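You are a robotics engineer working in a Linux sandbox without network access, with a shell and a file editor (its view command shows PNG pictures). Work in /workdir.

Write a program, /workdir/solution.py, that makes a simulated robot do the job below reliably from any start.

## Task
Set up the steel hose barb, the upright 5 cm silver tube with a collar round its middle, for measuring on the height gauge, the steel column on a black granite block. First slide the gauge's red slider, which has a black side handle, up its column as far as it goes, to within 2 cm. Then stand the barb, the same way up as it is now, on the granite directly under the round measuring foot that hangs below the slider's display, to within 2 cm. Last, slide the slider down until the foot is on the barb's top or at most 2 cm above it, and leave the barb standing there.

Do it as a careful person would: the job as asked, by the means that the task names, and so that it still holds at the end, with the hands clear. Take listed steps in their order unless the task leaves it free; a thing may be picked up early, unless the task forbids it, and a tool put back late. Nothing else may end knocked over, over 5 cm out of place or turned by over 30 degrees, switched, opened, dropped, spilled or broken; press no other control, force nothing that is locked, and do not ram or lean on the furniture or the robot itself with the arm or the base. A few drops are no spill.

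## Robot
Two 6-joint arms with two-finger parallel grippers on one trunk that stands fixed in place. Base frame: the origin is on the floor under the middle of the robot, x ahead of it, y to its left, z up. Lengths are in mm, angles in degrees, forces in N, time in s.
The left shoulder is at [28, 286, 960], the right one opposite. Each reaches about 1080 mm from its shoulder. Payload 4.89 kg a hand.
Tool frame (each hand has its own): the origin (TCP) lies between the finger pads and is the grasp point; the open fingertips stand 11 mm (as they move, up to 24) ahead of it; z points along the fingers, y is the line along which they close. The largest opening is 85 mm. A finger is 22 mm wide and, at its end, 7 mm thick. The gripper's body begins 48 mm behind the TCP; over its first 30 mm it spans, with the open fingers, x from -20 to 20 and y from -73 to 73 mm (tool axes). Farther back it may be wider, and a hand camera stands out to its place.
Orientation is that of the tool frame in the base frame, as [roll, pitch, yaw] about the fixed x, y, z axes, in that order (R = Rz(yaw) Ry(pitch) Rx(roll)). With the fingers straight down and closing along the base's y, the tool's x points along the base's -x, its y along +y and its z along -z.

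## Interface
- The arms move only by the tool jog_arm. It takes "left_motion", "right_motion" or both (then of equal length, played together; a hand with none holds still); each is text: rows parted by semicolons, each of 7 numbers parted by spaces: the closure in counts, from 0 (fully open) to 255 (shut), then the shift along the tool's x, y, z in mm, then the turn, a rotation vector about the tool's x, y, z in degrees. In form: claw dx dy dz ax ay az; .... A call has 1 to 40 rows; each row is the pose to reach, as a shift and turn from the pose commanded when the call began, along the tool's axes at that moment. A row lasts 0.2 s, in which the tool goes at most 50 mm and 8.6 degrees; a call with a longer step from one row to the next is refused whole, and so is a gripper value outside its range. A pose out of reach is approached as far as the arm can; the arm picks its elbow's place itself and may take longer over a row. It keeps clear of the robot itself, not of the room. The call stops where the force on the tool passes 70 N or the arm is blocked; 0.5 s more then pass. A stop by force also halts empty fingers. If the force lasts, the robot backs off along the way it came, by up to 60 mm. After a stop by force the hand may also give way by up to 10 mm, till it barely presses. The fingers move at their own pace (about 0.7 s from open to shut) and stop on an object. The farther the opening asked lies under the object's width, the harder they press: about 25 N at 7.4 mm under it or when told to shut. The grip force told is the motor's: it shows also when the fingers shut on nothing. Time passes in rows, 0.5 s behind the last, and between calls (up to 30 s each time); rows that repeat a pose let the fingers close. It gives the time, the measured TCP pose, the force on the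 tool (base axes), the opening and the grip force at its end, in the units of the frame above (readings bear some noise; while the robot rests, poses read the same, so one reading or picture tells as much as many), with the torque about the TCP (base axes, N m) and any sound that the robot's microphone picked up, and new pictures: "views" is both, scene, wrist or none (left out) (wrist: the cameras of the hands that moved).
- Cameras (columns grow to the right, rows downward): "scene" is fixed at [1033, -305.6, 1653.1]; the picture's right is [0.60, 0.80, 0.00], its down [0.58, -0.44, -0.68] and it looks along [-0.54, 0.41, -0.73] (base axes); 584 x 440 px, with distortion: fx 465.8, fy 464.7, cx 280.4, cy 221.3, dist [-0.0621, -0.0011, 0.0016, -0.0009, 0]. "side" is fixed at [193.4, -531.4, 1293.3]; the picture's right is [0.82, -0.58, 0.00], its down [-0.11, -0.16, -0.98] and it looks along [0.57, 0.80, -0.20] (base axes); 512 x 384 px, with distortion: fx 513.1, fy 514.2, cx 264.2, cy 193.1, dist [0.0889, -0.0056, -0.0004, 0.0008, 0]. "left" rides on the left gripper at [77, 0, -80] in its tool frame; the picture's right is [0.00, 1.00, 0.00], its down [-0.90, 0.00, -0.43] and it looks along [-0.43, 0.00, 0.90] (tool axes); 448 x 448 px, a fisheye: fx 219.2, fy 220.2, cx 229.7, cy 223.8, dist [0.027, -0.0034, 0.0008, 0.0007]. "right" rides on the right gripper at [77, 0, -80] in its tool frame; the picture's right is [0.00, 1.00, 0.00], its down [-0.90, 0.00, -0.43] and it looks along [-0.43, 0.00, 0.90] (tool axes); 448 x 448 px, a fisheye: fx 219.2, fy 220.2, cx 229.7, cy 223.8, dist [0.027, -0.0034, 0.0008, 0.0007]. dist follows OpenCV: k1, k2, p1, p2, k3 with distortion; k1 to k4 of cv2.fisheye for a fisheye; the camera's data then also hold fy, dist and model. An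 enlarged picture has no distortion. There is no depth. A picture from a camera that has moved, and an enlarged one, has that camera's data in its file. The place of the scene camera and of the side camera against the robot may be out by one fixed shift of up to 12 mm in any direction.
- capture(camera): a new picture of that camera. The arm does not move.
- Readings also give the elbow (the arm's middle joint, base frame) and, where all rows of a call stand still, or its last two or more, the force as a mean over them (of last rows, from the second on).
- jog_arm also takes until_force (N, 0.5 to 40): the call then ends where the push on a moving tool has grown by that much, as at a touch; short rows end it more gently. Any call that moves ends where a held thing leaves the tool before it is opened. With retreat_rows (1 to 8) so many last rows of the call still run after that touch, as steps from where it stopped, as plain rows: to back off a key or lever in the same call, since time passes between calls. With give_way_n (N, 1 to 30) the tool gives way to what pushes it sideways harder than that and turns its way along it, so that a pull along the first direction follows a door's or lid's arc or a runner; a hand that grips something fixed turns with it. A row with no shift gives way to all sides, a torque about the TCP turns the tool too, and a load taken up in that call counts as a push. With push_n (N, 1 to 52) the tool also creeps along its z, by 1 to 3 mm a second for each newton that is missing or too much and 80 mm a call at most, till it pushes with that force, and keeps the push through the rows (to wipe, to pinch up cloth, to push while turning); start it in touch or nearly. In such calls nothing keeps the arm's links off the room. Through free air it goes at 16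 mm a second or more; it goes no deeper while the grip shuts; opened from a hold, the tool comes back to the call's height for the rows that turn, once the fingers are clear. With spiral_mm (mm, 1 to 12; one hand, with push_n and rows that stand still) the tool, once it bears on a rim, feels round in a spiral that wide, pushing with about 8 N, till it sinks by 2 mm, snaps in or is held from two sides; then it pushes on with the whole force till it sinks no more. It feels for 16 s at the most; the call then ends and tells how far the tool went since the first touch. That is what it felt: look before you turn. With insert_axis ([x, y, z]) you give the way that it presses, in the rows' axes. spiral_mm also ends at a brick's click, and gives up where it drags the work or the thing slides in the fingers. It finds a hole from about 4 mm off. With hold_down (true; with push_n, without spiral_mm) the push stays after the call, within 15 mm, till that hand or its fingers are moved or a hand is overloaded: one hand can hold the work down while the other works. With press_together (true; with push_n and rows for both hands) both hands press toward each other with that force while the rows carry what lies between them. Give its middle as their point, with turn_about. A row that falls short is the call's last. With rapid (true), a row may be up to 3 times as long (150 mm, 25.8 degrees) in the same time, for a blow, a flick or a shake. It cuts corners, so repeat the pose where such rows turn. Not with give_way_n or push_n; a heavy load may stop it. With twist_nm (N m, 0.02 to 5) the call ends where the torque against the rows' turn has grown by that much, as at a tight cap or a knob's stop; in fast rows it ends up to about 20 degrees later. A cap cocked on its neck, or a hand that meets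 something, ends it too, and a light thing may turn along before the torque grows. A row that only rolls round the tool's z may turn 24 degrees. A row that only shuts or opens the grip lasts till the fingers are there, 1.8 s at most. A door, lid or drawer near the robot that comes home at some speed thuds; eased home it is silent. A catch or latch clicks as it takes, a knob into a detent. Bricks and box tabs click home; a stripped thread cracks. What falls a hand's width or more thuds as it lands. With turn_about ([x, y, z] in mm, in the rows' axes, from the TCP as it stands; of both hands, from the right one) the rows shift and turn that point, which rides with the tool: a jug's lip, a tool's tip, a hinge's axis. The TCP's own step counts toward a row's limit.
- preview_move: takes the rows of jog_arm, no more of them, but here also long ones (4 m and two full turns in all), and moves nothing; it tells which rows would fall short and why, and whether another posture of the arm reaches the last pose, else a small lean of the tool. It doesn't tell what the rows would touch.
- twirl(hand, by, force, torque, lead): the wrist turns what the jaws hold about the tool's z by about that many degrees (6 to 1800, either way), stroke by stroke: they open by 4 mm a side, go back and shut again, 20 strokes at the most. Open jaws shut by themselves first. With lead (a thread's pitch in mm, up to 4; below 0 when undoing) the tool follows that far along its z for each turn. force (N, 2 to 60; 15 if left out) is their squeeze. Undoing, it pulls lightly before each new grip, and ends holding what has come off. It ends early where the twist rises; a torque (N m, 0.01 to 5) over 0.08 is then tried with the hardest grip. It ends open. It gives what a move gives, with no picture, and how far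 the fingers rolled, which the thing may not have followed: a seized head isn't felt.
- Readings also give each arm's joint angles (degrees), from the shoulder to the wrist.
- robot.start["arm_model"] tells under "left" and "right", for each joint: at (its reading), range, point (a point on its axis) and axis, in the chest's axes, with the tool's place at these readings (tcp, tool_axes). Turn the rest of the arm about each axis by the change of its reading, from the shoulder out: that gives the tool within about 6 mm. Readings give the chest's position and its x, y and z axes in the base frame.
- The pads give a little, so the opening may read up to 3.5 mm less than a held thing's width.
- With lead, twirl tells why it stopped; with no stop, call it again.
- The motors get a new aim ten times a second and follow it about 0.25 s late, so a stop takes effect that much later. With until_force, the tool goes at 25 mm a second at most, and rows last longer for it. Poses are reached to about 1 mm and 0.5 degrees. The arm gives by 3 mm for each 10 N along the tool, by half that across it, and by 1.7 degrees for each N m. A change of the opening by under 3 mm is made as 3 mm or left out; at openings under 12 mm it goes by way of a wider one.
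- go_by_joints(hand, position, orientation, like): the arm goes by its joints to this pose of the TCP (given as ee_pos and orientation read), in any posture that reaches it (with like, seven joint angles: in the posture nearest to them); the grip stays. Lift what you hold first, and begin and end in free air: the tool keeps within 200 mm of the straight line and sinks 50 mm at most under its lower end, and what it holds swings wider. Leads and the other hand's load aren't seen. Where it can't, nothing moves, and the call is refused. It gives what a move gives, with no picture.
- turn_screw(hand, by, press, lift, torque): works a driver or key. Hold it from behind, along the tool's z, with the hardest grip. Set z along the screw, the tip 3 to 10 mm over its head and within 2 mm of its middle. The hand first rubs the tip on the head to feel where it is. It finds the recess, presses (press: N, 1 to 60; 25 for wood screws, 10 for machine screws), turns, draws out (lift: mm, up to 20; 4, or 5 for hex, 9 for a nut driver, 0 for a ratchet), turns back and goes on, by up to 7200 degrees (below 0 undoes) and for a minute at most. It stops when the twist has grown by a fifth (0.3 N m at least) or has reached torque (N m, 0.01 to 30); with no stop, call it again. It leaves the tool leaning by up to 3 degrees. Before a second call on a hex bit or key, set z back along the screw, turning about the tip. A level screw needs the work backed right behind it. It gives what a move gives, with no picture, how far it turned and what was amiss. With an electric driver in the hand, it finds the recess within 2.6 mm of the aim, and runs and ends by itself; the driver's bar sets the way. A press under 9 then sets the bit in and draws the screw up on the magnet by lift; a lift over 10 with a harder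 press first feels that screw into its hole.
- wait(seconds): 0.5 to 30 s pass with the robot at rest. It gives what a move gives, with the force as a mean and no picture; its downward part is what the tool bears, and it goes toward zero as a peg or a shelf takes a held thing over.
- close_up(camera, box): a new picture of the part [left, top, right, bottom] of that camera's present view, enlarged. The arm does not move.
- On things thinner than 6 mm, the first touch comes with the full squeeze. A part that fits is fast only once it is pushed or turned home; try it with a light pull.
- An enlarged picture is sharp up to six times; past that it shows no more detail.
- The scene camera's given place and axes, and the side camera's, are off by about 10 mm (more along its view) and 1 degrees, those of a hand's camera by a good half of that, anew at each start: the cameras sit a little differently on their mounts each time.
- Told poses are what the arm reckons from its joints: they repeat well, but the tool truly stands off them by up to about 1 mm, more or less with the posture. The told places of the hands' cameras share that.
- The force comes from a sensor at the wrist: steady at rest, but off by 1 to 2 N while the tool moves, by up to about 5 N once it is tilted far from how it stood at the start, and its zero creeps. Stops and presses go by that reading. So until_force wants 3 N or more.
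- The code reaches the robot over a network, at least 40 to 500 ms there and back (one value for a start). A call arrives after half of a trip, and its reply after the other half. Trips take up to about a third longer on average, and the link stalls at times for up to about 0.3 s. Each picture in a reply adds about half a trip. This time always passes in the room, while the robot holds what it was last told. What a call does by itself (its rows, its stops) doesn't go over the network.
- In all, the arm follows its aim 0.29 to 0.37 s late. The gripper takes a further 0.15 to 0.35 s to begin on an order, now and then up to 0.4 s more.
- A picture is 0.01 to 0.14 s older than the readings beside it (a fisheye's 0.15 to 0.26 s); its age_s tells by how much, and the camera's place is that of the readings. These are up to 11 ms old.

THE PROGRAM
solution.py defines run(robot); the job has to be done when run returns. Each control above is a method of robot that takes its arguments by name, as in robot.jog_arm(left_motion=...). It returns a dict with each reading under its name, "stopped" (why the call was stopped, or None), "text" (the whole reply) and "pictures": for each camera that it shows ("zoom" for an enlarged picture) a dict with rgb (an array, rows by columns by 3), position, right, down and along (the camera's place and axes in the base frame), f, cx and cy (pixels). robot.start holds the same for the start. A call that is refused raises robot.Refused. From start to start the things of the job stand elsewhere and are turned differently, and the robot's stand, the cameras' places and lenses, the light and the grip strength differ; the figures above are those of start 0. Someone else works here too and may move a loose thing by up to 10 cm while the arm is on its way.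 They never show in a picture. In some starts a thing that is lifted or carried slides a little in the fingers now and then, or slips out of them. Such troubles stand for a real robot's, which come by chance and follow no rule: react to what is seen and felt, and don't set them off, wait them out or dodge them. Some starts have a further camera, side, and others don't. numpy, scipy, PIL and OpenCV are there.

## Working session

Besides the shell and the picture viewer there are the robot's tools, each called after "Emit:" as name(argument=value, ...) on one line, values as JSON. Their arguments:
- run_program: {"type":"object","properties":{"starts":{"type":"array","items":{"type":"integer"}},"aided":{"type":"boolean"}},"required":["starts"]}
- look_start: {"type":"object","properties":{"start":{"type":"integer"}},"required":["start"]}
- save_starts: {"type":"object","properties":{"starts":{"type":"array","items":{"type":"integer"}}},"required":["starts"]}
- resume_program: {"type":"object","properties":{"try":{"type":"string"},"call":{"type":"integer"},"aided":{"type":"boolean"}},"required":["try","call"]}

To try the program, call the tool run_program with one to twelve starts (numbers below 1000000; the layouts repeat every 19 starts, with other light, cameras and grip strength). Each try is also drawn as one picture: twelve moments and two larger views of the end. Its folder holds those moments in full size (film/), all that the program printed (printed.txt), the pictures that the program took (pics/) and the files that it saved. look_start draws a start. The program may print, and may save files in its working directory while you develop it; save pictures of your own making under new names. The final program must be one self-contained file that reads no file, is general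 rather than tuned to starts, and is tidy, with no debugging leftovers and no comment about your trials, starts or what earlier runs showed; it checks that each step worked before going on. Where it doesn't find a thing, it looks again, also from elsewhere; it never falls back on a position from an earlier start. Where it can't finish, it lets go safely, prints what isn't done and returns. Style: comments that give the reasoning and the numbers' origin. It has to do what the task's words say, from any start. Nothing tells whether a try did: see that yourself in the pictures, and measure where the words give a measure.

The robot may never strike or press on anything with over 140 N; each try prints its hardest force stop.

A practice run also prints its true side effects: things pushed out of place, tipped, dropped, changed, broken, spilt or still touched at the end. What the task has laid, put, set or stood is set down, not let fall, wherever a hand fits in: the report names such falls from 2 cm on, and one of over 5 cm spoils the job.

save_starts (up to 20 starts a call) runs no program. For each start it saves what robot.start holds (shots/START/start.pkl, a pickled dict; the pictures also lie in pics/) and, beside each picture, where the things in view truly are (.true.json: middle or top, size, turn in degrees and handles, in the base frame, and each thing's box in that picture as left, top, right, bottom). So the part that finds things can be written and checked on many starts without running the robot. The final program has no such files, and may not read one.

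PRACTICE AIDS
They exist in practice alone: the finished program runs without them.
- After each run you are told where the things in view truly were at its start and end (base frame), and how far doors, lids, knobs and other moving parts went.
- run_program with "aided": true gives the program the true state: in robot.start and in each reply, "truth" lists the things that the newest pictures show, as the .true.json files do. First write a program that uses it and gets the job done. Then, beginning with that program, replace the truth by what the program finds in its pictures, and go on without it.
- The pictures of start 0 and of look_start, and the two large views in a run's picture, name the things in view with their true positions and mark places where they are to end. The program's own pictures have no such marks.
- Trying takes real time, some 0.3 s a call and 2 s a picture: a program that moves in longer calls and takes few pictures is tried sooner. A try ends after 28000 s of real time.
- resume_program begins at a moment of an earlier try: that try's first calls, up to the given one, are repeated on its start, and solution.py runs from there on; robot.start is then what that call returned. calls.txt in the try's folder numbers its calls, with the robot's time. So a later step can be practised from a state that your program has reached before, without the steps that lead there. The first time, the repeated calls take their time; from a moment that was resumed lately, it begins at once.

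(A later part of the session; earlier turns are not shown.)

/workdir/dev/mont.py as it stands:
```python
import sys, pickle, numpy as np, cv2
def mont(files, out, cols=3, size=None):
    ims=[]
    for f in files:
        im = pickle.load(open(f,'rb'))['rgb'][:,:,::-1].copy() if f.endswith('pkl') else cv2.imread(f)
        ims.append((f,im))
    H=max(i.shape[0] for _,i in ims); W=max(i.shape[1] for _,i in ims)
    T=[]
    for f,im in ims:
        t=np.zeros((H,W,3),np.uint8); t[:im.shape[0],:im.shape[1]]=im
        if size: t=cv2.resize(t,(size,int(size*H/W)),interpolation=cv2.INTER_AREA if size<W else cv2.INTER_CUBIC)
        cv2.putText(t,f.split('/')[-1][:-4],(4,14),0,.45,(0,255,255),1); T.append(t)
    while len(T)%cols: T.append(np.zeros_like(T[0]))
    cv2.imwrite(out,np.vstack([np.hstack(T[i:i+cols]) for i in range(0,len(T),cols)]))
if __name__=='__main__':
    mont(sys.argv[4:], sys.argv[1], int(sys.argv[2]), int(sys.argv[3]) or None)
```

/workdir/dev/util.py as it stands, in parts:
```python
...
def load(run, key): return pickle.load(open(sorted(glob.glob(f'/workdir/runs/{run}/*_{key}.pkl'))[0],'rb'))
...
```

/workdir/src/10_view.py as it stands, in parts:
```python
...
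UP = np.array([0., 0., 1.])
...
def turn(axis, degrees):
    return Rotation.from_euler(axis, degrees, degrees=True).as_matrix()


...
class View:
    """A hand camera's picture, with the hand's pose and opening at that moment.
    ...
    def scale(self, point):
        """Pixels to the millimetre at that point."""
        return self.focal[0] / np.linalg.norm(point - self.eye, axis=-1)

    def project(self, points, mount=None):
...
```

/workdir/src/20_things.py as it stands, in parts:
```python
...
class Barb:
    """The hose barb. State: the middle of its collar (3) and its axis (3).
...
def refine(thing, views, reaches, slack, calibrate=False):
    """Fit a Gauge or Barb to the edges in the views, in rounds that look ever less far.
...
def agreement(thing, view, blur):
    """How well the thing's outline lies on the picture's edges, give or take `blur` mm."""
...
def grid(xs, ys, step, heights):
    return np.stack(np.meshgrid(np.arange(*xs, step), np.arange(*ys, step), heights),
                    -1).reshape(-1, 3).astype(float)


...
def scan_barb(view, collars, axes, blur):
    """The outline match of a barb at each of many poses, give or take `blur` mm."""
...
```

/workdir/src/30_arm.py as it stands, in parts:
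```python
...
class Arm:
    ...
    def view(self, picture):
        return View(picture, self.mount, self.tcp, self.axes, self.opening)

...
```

```bash
cd /workdir && for s in 1 21 26; do echo "=== $s"; sed -n '/PLAN/,$p' runs/009_start$s/log.txt | grep -v "view\|likely\|GAUGE\|Gauge" | sed 's/(right hand): //; s/np.float64//g; s/array//g; s/ F \[[^]]*\]//; s/follow [0-9] \[[^]]*\]/follow/' | awk '!/agree/ || / 1.0 /' | cut -c1-210 | head -42; done
```

```text
=== 1
  57.0 PLAN 1 [ 877.8 -173.7  891.7    0.    40. ] 4 [674.  149.8 936.6  -0.   40. ] cpu 0.3
  60.2   grip 44.0 -> 44.0 0.1 [1.7, -0.9, 0.5] 
  62.8   follow (200.0, None)  -> [ 829.4 -174.5  950.2    0.2   40.1] w 44.0  
  62.8       agree Barb 14 1.0 0.62 [ 884.4 -173.7  885.4    0.    -0.     1. ]
  67.1   follow (200.0, 5)  -> [ 877.6 -173.1  890.7    0.3   40.1] w 44.0  
  68.9   grip 0 -> 17.6 20.2 [1.7, -2.0, 1.2] 
  70.6   follow (120, None)  -> [ 878.  -174.   951.9   -0.3   39.8] w 17.6  barb ([884.0, -174.0, 945.0], 2, -30.0) in hand [-0.2  0.   9.1]
  72.0   follow (120, None)  -> [ 877.8 -174.   951.5    0.2   40.2] w 17.6  barb ([884.0, -174.0, 945.0], 2, -30.0) in hand [-0.5 -0.   9. ]
  73.4   follow (120, None)  -> [ 806.3 -116.   951.2    0.2   40.4] w 0.0 stopped in row 5 the held thing left the tool; the commanded  barb ([795.0, -127.0, 869.0], 97, 133.0) in hand [ 61.9 -10.8  55.3]
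  73.4 !! move_barb a move fell short (stopped in row 5 the held thing left the tool; the commanded pose is now the measured one)
  73.4 !! work a move fell short (stopped in row 5 the held thing left the tool; the commanded pose is now the measured one)
  75.4   grip 44.0 -> 44.5 0.0 [1.6, -1.4, 1.3] 
  77.5   follow (80,)  -> [ 757.2 -116.1 1008.2    0.2   40.3] w 44.5  
  79.1   follow (200.0, None)  -> [ 765.8 -115.9 1035.6    0.2   30.2] w 44.5  
  81.8   follow (200.0, None)  -> [ 778.8 -144.2 1035.2   44.6   30. ] w 44.5  
  81.8 NEAR [ 806.3 -116.   885.4] -> (([ 796.1, -127.3,  870.9]), (97.0), (160.0)) true ([795.0, -127.0, 869.0], 97, 133.0) cpu 6.4
  81.8 PLAN 1 [ 786.4 -123.7  887.4  159.8  -50. ] 4 [662.9 149.8 938.6  -0.   47. ] cpu 0.4
  90.1   grip 44.0 -> 44.5 0.1 [1.3, -0.6, 0.6] 
  95.4   follow (200.0, None)  -> [ 732.  -104.1  936.   160.   -49.7] w 44.5  
  95.4       agree Barb 17 1.0 0.65 [ 796.1 -127.3  870.9   -0.9    0.3   -0.1]
  99.7   follow (200.0, 5)  -> [ 786.3 -124.1  887.   160.1  -50.4] w 44.5  
 101.7   grip 0 -> 17.9 20.6 [1.4, -1.5, 1.4] 
 103.2   follow (120, None)  -> [ 786.8 -123.2  954.   159.5  -49.6] w 0.0 stopped in row 5 the held thing left the tool; the commanded  barb ([818.0, -149.0, 869.0], 97, -133.0) in hand [-39.9  13.2  84.2]
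 103.2 !! move_barb a move fell short (stopped in row 5 the held thing left the tool; the commanded pose is now the measured one)
 103.2 !! work a move fell short (stopped in row 5 the held thing left the tool; the commanded pose is now the measured one)
 105.4   grip 44.0 -> 44.0 0.1 [1.4, -2.3, 0.2] 
 107.5   follow (80,)  -> [ 733.  -103.6 1002.6  159.5  -49.7] w 44.0  
 114.8   follow (200.0, None)  -> [ 746.5 -122.8 1035.3    0.1   30.3] w 44.0  
 117.5   follow (200.0, None)  -> [ 758.5 -152.1 1035.1   44.8   29.9] w 44.0  
 117.5 NEAR [ 786.8 -123.2  885.4] -> (([ 819.7, -149.6,  870.3]), (97.0), (143.0)) true ([818.0, -149.0, 869.0], 97, -133.0) cpu 6.8
 117.5 PLAN 1 [ 811.4 -143.5  886.8  143.4  -50. ] 4 [662.9 149.8 938.6  -0.   47. ] cpu 0.4
 125.9   grip 44.0 -> 44.0 0.1 [1.8, -0.9, 1.0] 
 130.9   follow (200.0, None)  -> [ 765.4 -109.3  935.   143.2  -50.3] w 44.0  
 130.9       agree Barb 20 1.0 0.60 [ 819.7 -149.6  870.3   -0.8    0.6   -0.1]
 135.2   follow (200.0, 5)  -> [ 811.4 -143.2  886.7  143.6  -50.2] w 44.0  
 137.2   grip 0 -> 17.9 20.8 [0.7, -2.3, 0.8] 
 138.9   follow (120, None)  -> [ 811.7 -143.3  953.7  143.1  -49.8] w 17.9  barb ([819.0, -149.0, 936.0], 97, -133.0) in hand [-7.5  0.1 18.5]
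 146.7   follow (120, None)  -> [ 811.1 -143.   953.7   -0.1   47.2] w 17.9  barb ([830.0, -143.0, 947.0], 0, 128.0) in hand [-7.9  0.  18.4]
 149.6   follow (120, None)  -> [654.    0.2 954.2  -0.4  46.8] w 17.9  barb ([672.0, 0.0, 947.0], 0, 128.0) in hand [-7.1 -0.1 18.1]
 152.2   follow (120, None)  -> [662.2 149.7 953.1   0.3  46.9] w 17.9  barb ([680.0, 150.0, 946.0], 0, 129.0) in hand [-7.   0.2 17.8]
 155.6   follow (8,) {'until_force': 3.5} -> [662.3 149.9 937.5  -0.2  47. ] w 17.9 stopped in row 14 the force on the tool changed by as much as barb ([681.0, 150.0, 931.0], 0, 128.0) in hand [-8.   0.2 18.1]
 157.6   grip 44.0 -> 44.0 0.0 [1.3, -2.5, 0.7] 
=== 21
  57.1 PLAN 1 [ 692.3 -372.4  890.9    0.    40. ] 4 [623.5 150.8 936.4  -0.1  40. ] cpu 0.2
  60.3   grip 44.0 -> 44.1 0.0 [0.0, 0.8, 0.5] 
  62.8   follow (200.0, None)  -> [ 644.1 -372.6  947.7    0.    40.4] w 44.1  
  62.8       agree Barb 14 1.0 0.37 [ 698.8 -372.4  884.7   -0.    -0.     1. ]
  67.1   follow (200.0, 5)  -> [ 691.9 -372.7  891.     0.    40. ] w 44.1  
  69.0   grip 0 -> 17.7 22.9 [-0.6, -0.9, 1.5] 
  70.8   follow (120, None)  -> [ 692.6 -372.3  951.5    0.    40.1] w 17.7  barb ([700.0, -372.0, 946.0], 1, 58.0) in hand [-2.1  0.3  9. ]
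  72.1   follow (120, None)  -> [ 692.7 -372.3  951.5    0.    40.2] w 17.7  barb ([700.0, -372.0, 946.0], 1, 58.0) in hand [-2.   0.3  8.9]
  73.3   follow (120, None)  -> [ 676.1 -295.9  950.9   -0.1   39.8] w 0.0 stopped in row 4 the held thing left the tool; the commanded  barb ([629.0, -361.0, 869.0], 96, -94.0) in hand [ 88.8 -64.7  33.1]
  73.3 !! move_barb a move fell short (stopped in row 4 the held thing left the tool; the commanded pose is now the measured one)
  73.3 !! work a move fell short (stopped in row 4 the held thing left the tool; the commanded pose is now the measured one)
  75.2   grip 44.0 -> 44.5 0.1 [-0.7, -1.7, 1.0] 
  77.3   follow (80,)  -> [ 628.4 -295.8 1008.3    0.    39.8] w 44.5  
  78.8   follow (200.0, None)  -> [ 635.8 -295.5 1035.2    0.    30.1] w 44.5  
  81.6   follow (200.0, None)  -> [ 647.6 -324.4 1035.6   45.    29.9] w 44.5  
  81.6 NEAR [ 676.1 -295.9  885.1] -> (([ 629.2, -359.3,  870. ]), (97.0), (-140.0)) true ([629.0, -361.0, 869.0], 97, -98.0) cpu 6.4
  81.6 PLAN 1 [ 621.3 -365.9  886.5 -140.4  -50. ] 4 [612.4 150.8 938.3  -0.1  47. ] cpu 0.5
  89.9   grip 44.0 -> 44.5 0.1 [-0.2, 0.5, 0.5] 
  97.5   follow (200.0, None)  -> [ 577.  -402.8  934.  -139.9  -49.7] w 44.5  
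  97.5       agree Barb 17 1.0 0.65 [ 629.2 -359.3  870.    -0.8   -0.6   -0.1]
 101.8   follow (200.0, 5)  -> [ 621.3 -365.5  887.  -140.5  -50.2] w 44.5  
 103.8   grip 0 -> 18.1 23.2 [0.4, -0.1, 1.6] 
 105.5   follow (120, None)  -> [ 621.5 -365.7  953.2 -140.5  -50.2] w 18.1  barb ([628.0, -360.0, 935.0], 97, -95.0) in hand [-8.5 -0.2 18.3]
 113.1   follow (120, None)  -> [ 621.4 -366.   954.2    0.1   47.1] w 18.1  barb ([641.0, -366.0, 948.0], 1, 173.0) in hand [-8.8 -0.1 18.6]
 117.4   follow (120, None)  -> [602.1   1.2 952.2   0.1  47. ] w 18.1  barb ([621.0, 1.0, 946.0], 1, 176.0) in hand [-8.4 -0.3 18.1]
 119.9   follow (120, None)  -> [613.5 150.1 952.4  -0.1  47.2] w 18.1  barb ([632.0, 150.0, 946.0], 2, 176.0) in hand [-7.9 -0.  17.9]
 123.3   follow (8,) {'until_force': 3.5} -> [612.  151.3 936.9  -0.1  46.8] w 18.1 stopped in row 14 the force on the tool changed by as much as barb ([631.0, 151.0, 931.0], 1, 176.0) in hand [-8.7 -0.3 17.9]
 125.2   grip 44.0 -> 44.1 0.0 [-0.5, -1.4, 1.9] 
 127.3   follow (80,)  -> [557.3 150.9 987.9  -0.2  46.8] w 44.1  
 127.3 DONE move_barb
 129.1   follow (200.0, None)  -> [ 572.2  151.9 1079.7   -0.1   29.9] w 44.1  
 132.2   follow (200.0, None)  -> [ 583.5  123.1 1081.    45.1   30.2] w 44.1  
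 132.2 NEAR [612.  151.3 930.1] -> (([630.4, 151.4, 929.9]), (0.0), (-120.0)) true ([631.0, 151.0, 931.0], 0, 176.0) cpu 2.0
 138.5   follow (200.0, None)  -> [ 730.7   16.5 1196.7   89.9   44.9] w 44.1  
 139.8   grip 44.0 -> 44.1 0.1 [1.5, 0.9, 1.2] 
 141.6   follow (200.0, None)  -> [ 728.8   58.7 1153.7   89.8   44.9] w 44.1  
 144.7   follow (200.0, 8)  -> [ 729.5   92.6 1118.6   89.9   44.9] w 44.1  
 146.6   grip 0 -> 15.6 22.7 [3.7, 2.0, 1.0] 
 150.9   follow  {'until_force': 15} -> [ 730.    92.7 1039.3   90.    45.3] w 15.6  barb ([631.0, 151.0, 931.0], 0, 176.0) in hand [ 35.9  99.3 117.4]
 153.2   grip 44.0 -> 44.1 0.1 [1.1, 0.7, 0.9] 
 155.8   follow (80,)  -> [ 729.7   16.5 1115.6   90.    45.3] w 44.1  
 155.8 DONE slide
=== 26
  60.8 PLAN 1 [ 565.6 -237.8  890.6    0.    40. ] 4 [673.5 100.5 935.7  -0.1  40. ] cpu 0.2
  64.0   grip 44.0 -> 44.1 0.0 [-0.2, 1.2, 0.5] 
  66.6   follow (200.0, None)  -> [ 517.3 -238.   947.9    0.2   40.2] w 44.1  
  66.6       agree Barb 14 1.0 0.61 [ 572.2 -237.8  884.4   -0.    -0.     1. ]
  71.3   follow (200.0, 5)  -> [ 565.5 -237.9  890.6   -0.3   40.1] w 44.1  
  73.3   grip 0 -> 17.9 27.7 [-2.0, 1.9, 0.6] 
  75.2   follow (120, None)  -> [ 565.8 -238.   950.8    0.2   39.7] w 17.9  barb ([572.0, -238.0, 946.0], 0, -82.0) in hand [-1.7 -0.   7.7]
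  76.6   follow (120, None)  -> [ 565.8 -238.1  950.6    0.2   40.1] w 17.9  barb ([572.0, -238.0, 945.0], 0, -82.0) in hand [-1.1  0.1  8.3]
  79.6   follow (120, None)  -> [664.8 -49.9 949.4  -0.4  40.4] w 17.9  barb ([671.0, -50.0, 944.0], 0, -83.0) in hand [-1.2 -0.   8.1]
  81.0   follow (120, None)  -> [668.7  15.4 950.1  -0.5  40. ] w 0.0 stopped in row 4 the held thing left the tool; the commanded  barb ([645.0, -14.0, 887.0], 13, -60.0) in hand [ 58.5 -29.6  33.3]
  81.0 !! move_barb a move fell short (stopped in row 4 the held thing left the tool; the commanded pose is now the measured one)
  81.0 !! work a move fell short (stopped in row 4 the held thing left the tool; the commanded pose is now the measured one)
  83.0   grip 44.0 -> 44.1 0.1 [-2.1, 1.3, 0.7] 
  85.3   follow (80,)  -> [ 620.5   16.2 1008.1   -0.5   40. ] w 44.1  
  86.9   follow (200.0, None)  -> [ 629.4   15.2 1033.3    0.1   30.1] w 44.1  
  90.0   follow (200.0, None)  -> [ 639.8  -12.8 1035.7   44.9   30.2] w 44.1  
  90.0 NEAR [668.7  15.4 884.4] -> (([644.7, -21.1, 884.4]), (0.0), (-146.0)) true ([645.0, -20.0, 886.0], 0, -61.0) cpu 1.2
  90.0 PLAN 1 [638.5 -23.3 890.6  20.   40. ] 4 [673.5 100.5 935.7  -0.1  40. ] cpu 0.3
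  93.2   grip 44.0 -> 44.1 0.1 [0.2, 1.5, 0.5] 
  95.3   follow (200.0, None)  -> [593.3 -40.5 947.4  20.1  39.8] w 44.1  
  95.3       agree Barb 17 1.0 0.62 [644.7 -21.1 884.4  -0.   -0.    1. ]
  99.9   follow (200.0, 5)  -> [639.  -23.4 890.6  20.2  40.2] w 44.1  
 101.8   grip 0 -> 17.9 27.8 [-1.7, 2.2, 1.1] 
 103.6   follow (120, None)  -> [638.7 -23.6 950.4  19.7  40. ] w 17.9  barb ([645.0, -21.0, 945.0], 0, -62.0) in hand [-1.7  0.3  8.5]
 105.7   follow (120, None)  -> [638.3 -23.2 950.7   0.2  40.3] w 17.9  barb ([645.0, -23.0, 946.0], 0, -81.0) in hand [-2.1  0.2  7.9]
 107.3   follow (120, None)  -> [663.4 -49.  950.9  -0.3  40. ] w 17.9  barb ([670.0, -49.0, 946.0], 0, -81.0) in hand [-1.9  0.   8. ]
 109.9   follow (120, None)  -> [673.4 100.4 950.1   0.1  39.8] w 17.9  barb ([680.0, 101.0, 945.0], 0, -81.0) in hand [-1.8  0.6  8.1]
 113.2   follow (8,) {'until_force': 3.5} -> [673.3 100.1 935.9   0.1  39.8] w 17.9 stopped in row 13 the force on the tool changed by as much as barb ([680.0, 100.0, 931.0], 0, -81.0) in hand [-2.  -0.1  8.1]
 115.2   grip 44.0 -> 44.5 0.1 [-1.6, 2.3, 0.7] 
 117.5   follow (80,)  -> [625.3 100.  993.5   0.1  39.8] w 44.5  
 117.5 DONE move_barb
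 119.3   follow (200.0, None)  -> [ 632.4  100.8 1079.1   -0.4   30.3] w 44.5  
 122.8   follow (200.0, None)  -> [ 596.2   22.8 1040.    45.3   40.1] w 44.5  
 122.8 NEAR [673.3 100.1 929.4] -> (([679.8,  99.6, 929.7]), (0.0), (-109.0)) true ([679.0, 100.0, 931.0], 0, -81.0) cpu 2.2
 127.6   follow (200.0, None)  -> [ 780.5  -34.6 1195.1   89.8   44.9] w 44.5  
 129.0   grip 44.0 -> 44.5 0.0 [1.7, 1.0, 0.6] 
 131.2   follow (200.0, None)  -> [ 780.2    7.1 1153.6   89.8   45.1] w 44.5  
 134.4   follow (200.0, 8)  -> [ 780.2   42.4 1117.7   89.9   44.8] w 44.5  
 136.5   grip 0 -> 15.6 27.6 [1.0, 0.2, 1.1] 
 140.9   follow  {'until_force': 15} -> [ 780.2   42.6 1038.4   89.9   45.2] w 15.6  barb ([679.0, 100.0, 931.0], 0, -81.0) in hand [ 35.5 101.8 115.9]
 143.4   grip 44.0 -> 44.1 0.0 [1.0, 1.7, 0.1] 
 146.0   follow (80,)  -> [ 780.   -34.6 1114.8   90.    45. ] w 44.1  
```

```bash
cd /workdir && sed -n '/PLAN/,$p' runs/009_start2/log.txt | grep -v "GAUGE\|Gauge" | sed 's/(right hand): //; s/np.float64//g; s/array//g; s/ F \[[^]]*\]//; s/follow [0-9] \[[^]]*\]/follow/' | cut -c1-200 | head -64
```

```text
  60.7 PLAN 1 [ 692.3 -373.4  891.4    0.    40. ] 4 [623.1 150.1 936.2  -0.   40. ] cpu 0.2
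  64.0   grip 44.0 -> 43.7 0.0 [-1.3, 0.0, 0.6] 
  66.6   follow (200.0, None)  -> [ 643.4 -373.7  949.3   -0.1   39.9] w 43.7  
  66.6   view 14 [ 698.9 -373.4  885.1] 45
  66.6       agree Barb 14 1.0 0.38 [ 698.9 -373.4  885.1   -0.    -0.     1. ]
  71.2   follow (200.0, 5)  -> [ 692.3 -373.4  890.9   -0.1   39.9] w 43.7  
  73.3   grip 0 -> 17.8 42.8 [-1.7, -0.1, 0.5] 
  74.8   follow (120, None)  -> [ 692.8 -373.6  951.    -0.1   39.9] w 0.0 stopped in row 5 the held thing left the tool; the commanded  barb ([629.0, -374.0, 869.0], 90, 91.0) in hand [101.5  -0.5  2
  74.8 !! move_barb a move fell short (stopped in row 5 the held thing left the tool; the commanded pose is now the measured one)
  74.8 !! work a move fell short (stopped in row 5 the held thing left the tool; the commanded pose is now the measured one)
  76.8   grip 44.0 -> 44.0 0.0 [-1.5, 0.0, -0.3] 
  79.1   follow (80,)  -> [ 644.4 -373.  1008.5   -0.1   39.9] w 44.0  
  80.8   follow (200.0, None)  -> [ 653.1 -373.9 1035.    -0.2   30.1] w 44.0  
  80.8   view 15 [ 692.8 -373.6  884.9] 110
  83.8   follow (200.0, None)  -> [ 664.4 -401.9 1034.9   45.1   29.6] w 44.0  
  83.8   view 16 [ 692.8 -373.6  884.9] 110
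  83.8     likely 15 upright 0.30 [ 606.8 -373.6] 0.25 [ 788.8 -328.6] 0.25 [ 640.8 -374.6] cpu 0.6
  83.8     likely 16 upright 0.20 [ 753.8 -351.6] 0.20 [ 827.8 -429.6] 0.20 [ 844.8 -435.6] cpu 0.6
  83.8       agree Barb 15 0.5 0.37 [ 607.1 -373.5  884.6   -0.    -0.     1. ]
  83.8     likely 15 lying 0.58 [ 784.8 -391.1] 0.58 [ 630.3 -374.6] 0.57 [ 784.8 -359.6] cpu 2.5
  83.8     likely 16 lying 0.67 [ 628.8 -374.6] 0.62 [ 784.8 -385.1] 0.53 [ 784.8 -362.6] cpu 2.3
  83.8       agree Barb 15 0.5 0.53 [ 785.3 -391.1  869.6    0.1    0.9   -0.1]
  83.8       agree Barb 16 0.5 0.39 [ 785.3 -391.1  869.6    0.1    0.9   -0.1]
  83.8       agree Barb 15 0.5 0.59 [ 629.5 -374.8  870.6   -1.    -0.    -0.1]
  83.8       agree Barb 16 0.5 0.75 [ 629.5 -374.8  870.6   -1.    -0.    -0.1]
  83.8       agree Barb 15 0.5 0.50 [ 784.1 -359.   869.6    0.2   -0.9   -0.1]
  83.8       agree Barb 15 0.5 0.59 [ 629.5 -374.8  870.6   -1.    -0.    -0.1]
  83.8       agree Barb 16 0.5 0.75 [ 629.5 -374.8  870.6   -1.    -0.    -0.1]
  83.8       agree Barb 15 0.5 0.43 [ 785.  -385.5  869.3    0.2   -1.    -0.1]
  83.8       agree Barb 16 0.5 0.60 [ 785.  -385.5  869.3    0.2   -1.    -0.1]
  83.8       agree Barb 15 0.5 0.54 [ 784.5 -363.1  869.7    0.2    1.    -0.1]
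  83.8       agree Barb 16 0.5 0.43 [ 784.5 -363.1  869.7    0.2    1.    -0.1]
  83.8       agree Barb 15 0.5 0.31 [ 785.5 -391.7  869.6   -0.1   -1.    -0.1]
  83.8       agree Barb 15 0.5 0.50 [ 629.2 -374.2  869.2    1.    -0.    -0.1]
  83.8       agree Barb 16 0.5 0.39 [ 629.2 -374.2  869.2    1.    -0.    -0.1]
  83.8       agree Barb 15 0.5 0.50 [ 629.  -374.2  869.4    1.    -0.    -0.1]
  83.8       agree Barb 16 0.5 0.40 [ 629.  -374.2  869.4    1.    -0.    -0.1]
  83.8       agree Barb 15 0.5 0.34 [ 786.  -386.4  869.7   -0.     1.    -0.1]
  83.8       agree Barb 16 0.5 0.44 [ 786.  -386.4  869.7   -0.     1.    -0.1]
  83.8 NEAR [ 692.8 -373.6  884.9] -> (([ 629.5, -374.8,  870.6]), (97.0), (-179.0)) true ([628.0, -374.0, 869.0], 97, 96.0) cpu 7.2
  83.8 !! plan there is no way to take the barb where it is
  83.8 !! move_barb there is no way to take the barb where it is
  83.8 !! work there is no way to take the barb where it is
  93.8   grip 44.0 -> 44.0 0.0 [-0.9, 0.3, 0.6] 
  96.1   follow (80,)  -> [ 638.  -428.4 1100.4   45.1   29.6] w 44.0  
  98.8   follow (200.0, None)  -> [ 589.7 -374.7 1021.     0.2   30.1] w 43.7  
  98.8   view 17 [ 629.5 -374.8  870.6] 110
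 101.8   follow (200.0, None)  -> [ 600.9 -403.1 1020.2   45.1   29.8] w 43.7  
 101.8   view 18 [ 629.5 -374.8  870.6] 110
 101.8     likely 17 upright 0.36 [ 615.5 -373.8] 0.25 [ 595.5 -374.8] 0.20 [ 628.5 -372.8] cpu 0.5
 101.8     likely 18 upright 0.20 [ 746.5 -337.8] 0.20 [ 632.5 -378.8] 0.20 [ 773.5 -338.8] cpu 0.5
 101.8       agree Barb 17 0.5 0.42 [ 615.5 -373.4  885.2   -0.    -0.     1. ]
 101.8     likely 17 lying 0.53 [ 627.  -369.8] 0.52 [ 783.  -362.3] 0.51 [ 783.  -387.8] cpu 2.2
 101.8     likely 18 lying 0.57 [ 783.  -386.3] 0.52 [ 783.  -362.3] 0.46 [ 783.  -398.3] cpu 2.1
 101.8       agree Barb 17 0.5 0.53 [ 626.2 -370.2  869.9    1.     0.2   -0.1]
 101.8       agree Barb 17 0.5 0.58 [ 783.4 -362.8  869.9    0.3    1.    -0.1]
 101.8       agree Barb 18 0.5 0.51 [ 783.4 -362.8  869.9    0.3    1.    -0.1]
 101.8       agree Barb 17 0.5 0.51 [ 783.7 -385.9  870.     0.3   -1.    -0.1]
 101.8       agree Barb 18 0.5 0.54 [ 783.7 -385.9  870.     0.3   -1.    -0.1]
 101.8       agree Barb 17 0.5 0.50 [ 783.8 -385.7  869.9    0.3   -1.    -0.1]
 101.8       agree Barb 18 0.5 0.55 [ 783.8 -385.7  869.9    0.3   -1.    -0.1]
 101.8       agree Barb 17 0.5 0.58 [ 783.4 -362.8  869.9    0.3    1.    -0.1]
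 101.8       agree Barb 18 0.5 0.51 [ 783.4 -362.8  869.9    0.3    1.    -0.1]
 101.8       agree Barb 17 0.5 0.36 [ 783.8 -396.8  869.6    0.3    0.9   -0.1]
```

```bash
cd /workdir && python3 dev/mont.py /tmp/m.png 4 380 runs/009_start2/0{14,15,16,17,18}_v.pkl runs/009_start1/0{15,16,17}_v.pkl runs/009_start21/0{15,16,17,18}_v.pkl; grep NEAR runs/009_start2/log.txt | sed 's/np.float64//g; s/array//g'| cut -c1-170
```

```text
  60.7 NEAR [ 699.8 -373.   884.9] -> (([ 698.9, -373.4,  885.1]), (0.0), (-94.0)) true ([699.0, -373.0, 886.0], 0, 58.0) cpu 1.4
  83.8 NEAR [ 692.8 -373.6  884.9] -> (([ 629.5, -374.8,  870.6]), (97.0), (-179.0)) true ([628.0, -374.0, 869.0], 97, 96.0) cpu 7.2
 101.8 NEAR [ 629.5 -374.8  870.6] -> (([ 783.4, -362.8,  869.9]), (97.0), (75.0)) true ([628.0, -374.0, 869.0], 97, 96.0) cpu 6.3
 125.6 NEAR [ 783.4 -362.8  869.9] -> (([ 914.1, -371.8,  869.5]), (97.0), (-76.0)) true ([628.0, -374.0, 869.0], 97, 96.0) cpu 6.6
 143.1 NEAR [ 914.1 -371.8  869.5] -> None true ([628.0, -374.0, 869.0], 97, 96.0) cpu 7.9
 179.1 NEAR [ 915.  -373.7  869.7] -> None true ([628.0, -374.0, 869.0], 97, 96.0) cpu 6.5
 191.7 NEAR [ 843.8 -104.9  869.7] -> None true ([628.0, -374.0, 869.0], 97, 96.0) cpu 5.9
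 225.6 NEAR [ 915.2 -357.5  869.7] -> None true ([628.0, -374.0, 869.0], 97, 96.0) cpu 8.9
 240.6 NEAR [ 946.8 -688.8  869.7] -> None true ([628.0, -374.0, 869.0], 97, 96.0) cpu 6.9
 267.0 NEAR [972.5  93.  884.9] -> None true ([628.0, -374.0, 869.0], 97, 96.0) cpu 9.2
 291.8 NEAR [ 915.5 -362.   869.7] -> None true ([628.0, -374.0, 869.0], 97, 96.0) cpu 6.4
 291.8 NEAR [800.8 482.8 869.7] -> None true ([628.0, -374.0, 869.0], 97, 96.0) cpu 9.4
 336.4 NEAR [1123.1 -313.6  869.7] -> None true ([628.0, -374.0, 869.0], 97, 96.0) cpu 9.3
 349.1 NEAR [ 913.9 -345.1  869.7] -> None true ([628.0, -374.0, 869.0], 97, 96.0) cpu 6.2
 364.9 NEAR [ 914.1 -371.8  869.5] -> None true ([628.0, -374.0, 869.0], 97, 96.0) cpu 7.1
 402.4 NEAR [ 915.  -371.5  869.7] -> (([ 914.6, -350.9,  869.7]), (97.0), (81.0)) true ([628.0, -374.0, 869.0], 97, 96.0) cpu 7.6
```

View /tmp/m.png

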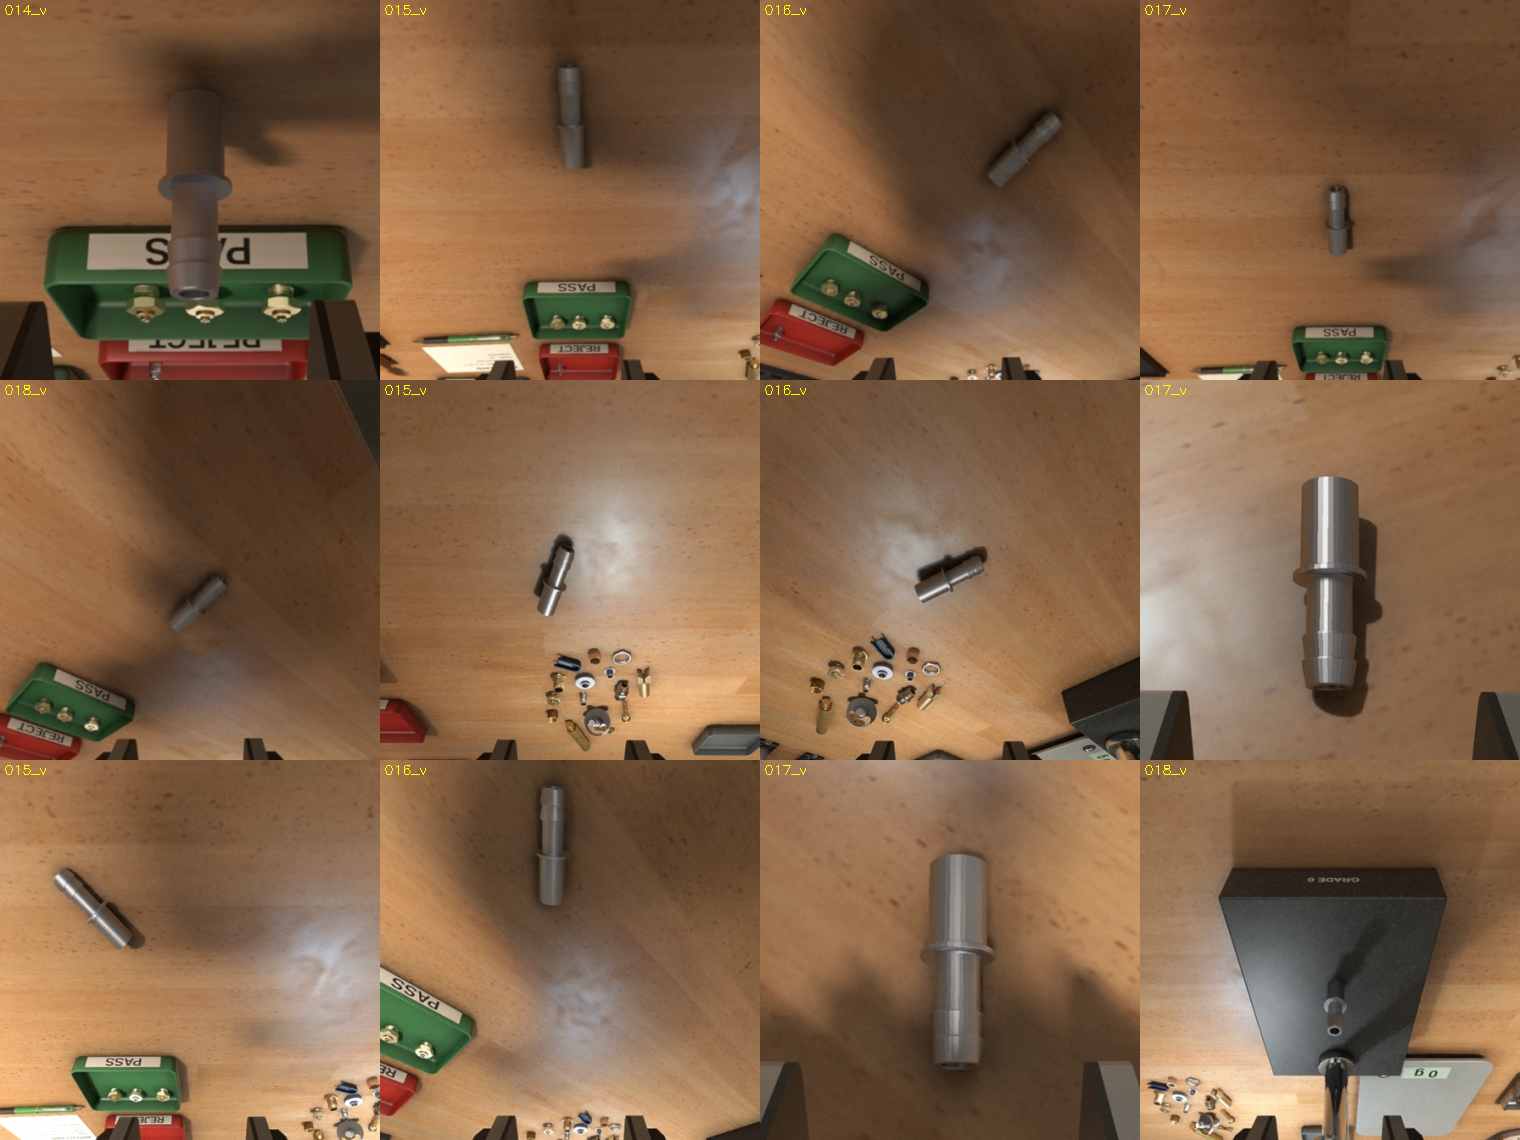

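```bash
cd /workdir && grep -m1 -h GAUGE runs/00[89]_start*/log.txt | cut -c1-140
cat > dev/off.py <<'E'
import sys, glob, pickle, time, numpy as np
sys.path.insert(0,'/workdir')
src='\n'.join(open('/workdir/src/'+f).read() for f in ('00_head.py','10_view.py','20_things.py','30_arm.py','40_job.py'))
exec(src)
np.set_printoptions(precision=2,suppress=True,linewidth=170)
def V(f):
    p=pickle.load(open(f,'rb')); v=View(p,p['mount'],*p['tool'],p['opening']); v.p=p; v.name=f
    return v
def true_barb(v):
    t=[t for t in v.p['truth'] if t['name'].startswith('steel hose')][0]
    return t
def draw(view, pts, k=2, col=(0,255,0), im=None):
    if im is None: im=cv2.resize((255*(view.rgb/255.)**.7).astype(np.uint8)[:,:,::-1],None,fx=k,fy=k,interpolation=cv2.INTER_CUBIC)
    for u in view.project(pts):
        if np.abs(u).max()<5000: cv2.circle(im,(int(round(((u[0]+.5)*k-.5)*16)),int(round(((u[1]+.5)*k-.5)*16))),16,col,-1,cv2.LINE_AA,4)
    return im
E
cat > /tmp/a.py <<'E'
exec(open('/workdir/dev/off.py').read())
for n in (15,16,17,18):
    v=V('/workdir/runs/009_start2/%03d_v.pkl'%n); print(true_barb(v), v.scale(np.array([629,-374,870.])))
    b=Barb([629.5,-374.8,870.6,-1,0,-.12]); b=refine(b,[v],(3,2,1.2),(5,5,1,.2,.2,0)); print(n,b.state,[round(agreement(b,v,x),2) for x in (.3,.5,.75,1,1.5)])
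    c=grid((620,640),(-385,-365),1.5,[869.7])
    for h in (170,175,180,185,190):
        ax=np.tile(turn('yz',(97,h))@UP,(len(c),1)); print('  ',h,[scan_barb(v,c,ax,bl).max().round(2) for bl in (.5,.75,1,1.5)])
E
python3 /tmp/a.py
```

```text
  19.6 GAUGE [679.2 150.3 904.7  -0.2  13.9] err [-0.8  0.3 -0.3 -0.2 -0. ] mount [-1.2  3.5 -2.4 -0.1 -0.1 -0.3] cpu 3.2
  18.5 GAUGE [680.8 149.6 906.   -0.1  14. ] err [ 0.8 -0.4  1.  -0.1  0.1] mount [-2.4  1.1  2.  -0.2  0.  -0. ] cpu 3.5
  20.1 GAUGE [629.7 149.8 905.5   0.1  14. ] err [-0.3 -0.2  0.5  0.1  0.1] mount [ 6.3 -1.  -5.   0.1 -0.   0.3] cpu 4.4
  19.3 GAUGE [629.9 150.5 905.6  -0.1  13.9] err [-0.1  0.5  0.6 -0.1  0. ] mount [ 5.2  3.8 -6.5 -0.2  0.   0.1] cpu 4.5
  18.5 GAUGE [680.2 198.9 905.5   0.   14. ] err [ 0.2 -1.1  0.5  0.   0.1] mount [ 3.6  3.3 -7.7  0.   0.   0.2] cpu 3.5
  22.9 GAUGE [630.1 149.6 905.5   0.1  14. ] err [ 0.1 -0.4  0.5  0.1  0.1] mount [ 0.4 -4.8 -5.7 -0.1 -0.3 -0.3] cpu 4.4
  20.0 GAUGE [680.5  99.5 905.2  -0.1  13.9] err [ 0.5 -0.5  0.2 -0.1  0. ] mount [ -3.3   1.7 -10.1   0.2  -0.3  -0.1] cpu 3.9
{'name': 'steel hose barb', 'centre': [628.0, -374.0, 869.0], 'size': [18.0, 18.0, 51.0], 'yaw': 96.0, 'tilt': 97, 'foot_top_z': [853.0, 885.0]} 1.6864764244286843
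15 [ 629.51 -374.84  870.51   -1.03   -0.     -0.12] [np.float64(0.56), np.float64(0.58), np.float64(0.6), np.float64(0.6), np.float64(0.59)]
   170 [np.float64(0.4), np.float64(0.43), np.float64(0.43), np.float64(0.43)]
   175 [np.float64(0.51), np.float64(0.54), np.float64(0.54), np.float64(0.53)]
   180 [np.float64(0.58), np.float64(0.61), np.float64(0.61), np.float64(0.59)]
   185 [np.float64(0.56), np.float64(0.61), np.float64(0.61), np.float64(0.59)]
   190 [np.float64(0.45), np.float64(0.49), np.float64(0.49), np.float64(0.5)]
{'name': 'steel hose barb', 'centre': [628.0, -374.0, 869.0], 'size': [18.0, 18.0, 51.0], 'yaw': 96.0, 'tilt': 97, 'foot_top_z': [853.0, 885.0]} 1.6066898938452172
16 [ 629.48 -374.81  870.7    -1.01   -0.02   -0.12] [np.float64(0.75), np.float64(0.75), np.float64(0.75), np.float64(0.71), np.float64(0.62)]
   170 [np.float64(0.52), np.float64(0.52), np.float64(0.52), np.float64(0.47)]
   175 [np.float64(0.62), np.float64(0.62), np.float64(0.64), np.float64(0.59)]
   180 [np.float64(0.71), np.float64(0.71), np.float64(0.69), np.float64(0.63)]
   185 [np.float64(0.64), np.float64(0.64), np.float64(0.64), np.float64(0.58)]
   190 [np.float64(0.52), np.float64(0.52), np.float64(0.53), np.float64(0.49)]
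{'name': 'steel hose barb', 'centre': [628.0, -374.0, 869.0], 'size': [18.0, 18.0, 51.0], 'yaw': 96.0, 'tilt': 97, 'foot_top_z': [853.0, 885.0]} 1.5357424160447493
17 [ 628.87 -374.75  870.62   -1.     -0.     -0.12] [np.float64(0.56), np.float64(0.54), np.float64(0.54), np.float64(0.5), np.float64(0.43)]
   170 [np.float64(0.34), np.float64(0.34), np.float64(0.35), np.float64(0.32)]
   175 [np.float64(0.46), np.float64(0.46), np.float64(0.43), np.float64(0.38)]
   180 [np.float64(0.56), np.float64(0.56), np.float64(0.52), np.float64(0.45)]
   185 [np.float64(0.52), np.float64(0.52), np.float64(0.51), np.float64(0.45)]
   190 [np.float64(0.43), np.float64(0.43), np.float64(0.44), np.float64(0.42)]
{'name': 'steel hose barb', 'centre': [628.0, -374.0, 869.0], 'size': [18.0, 18.0, 51.0], 'yaw': 96.0, 'tilt': 97, 'foot_top_z': [853.0, 885.0]} 1.5374075127104458
18 [ 629.37 -374.61  870.58   -1.     -0.01   -0.12] [np.float64(0.49), np.float64(0.47), np.float64(0.47), np.float64(0.44), np.float64(0.4)]
   170 [np.float64(0.42), np.float64(0.42), np.float64(0.45), np.float64(0.44)]
   175 [np.float64(0.47), np.float64(0.47), np.float64(0.49), np.float64(0.49)]
   180 [np.float64(0.43), np.float64(0.43), np.float64(0.44), np.float64(0.42)]
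   185 [np.float64(0.41), np.float64(0.41), np.float64(0.4), np.float64(0.37)]
   190 [np.float64(0.3), np.float64(0.3), np.float64(0.31), np.float64(0.3)]
```

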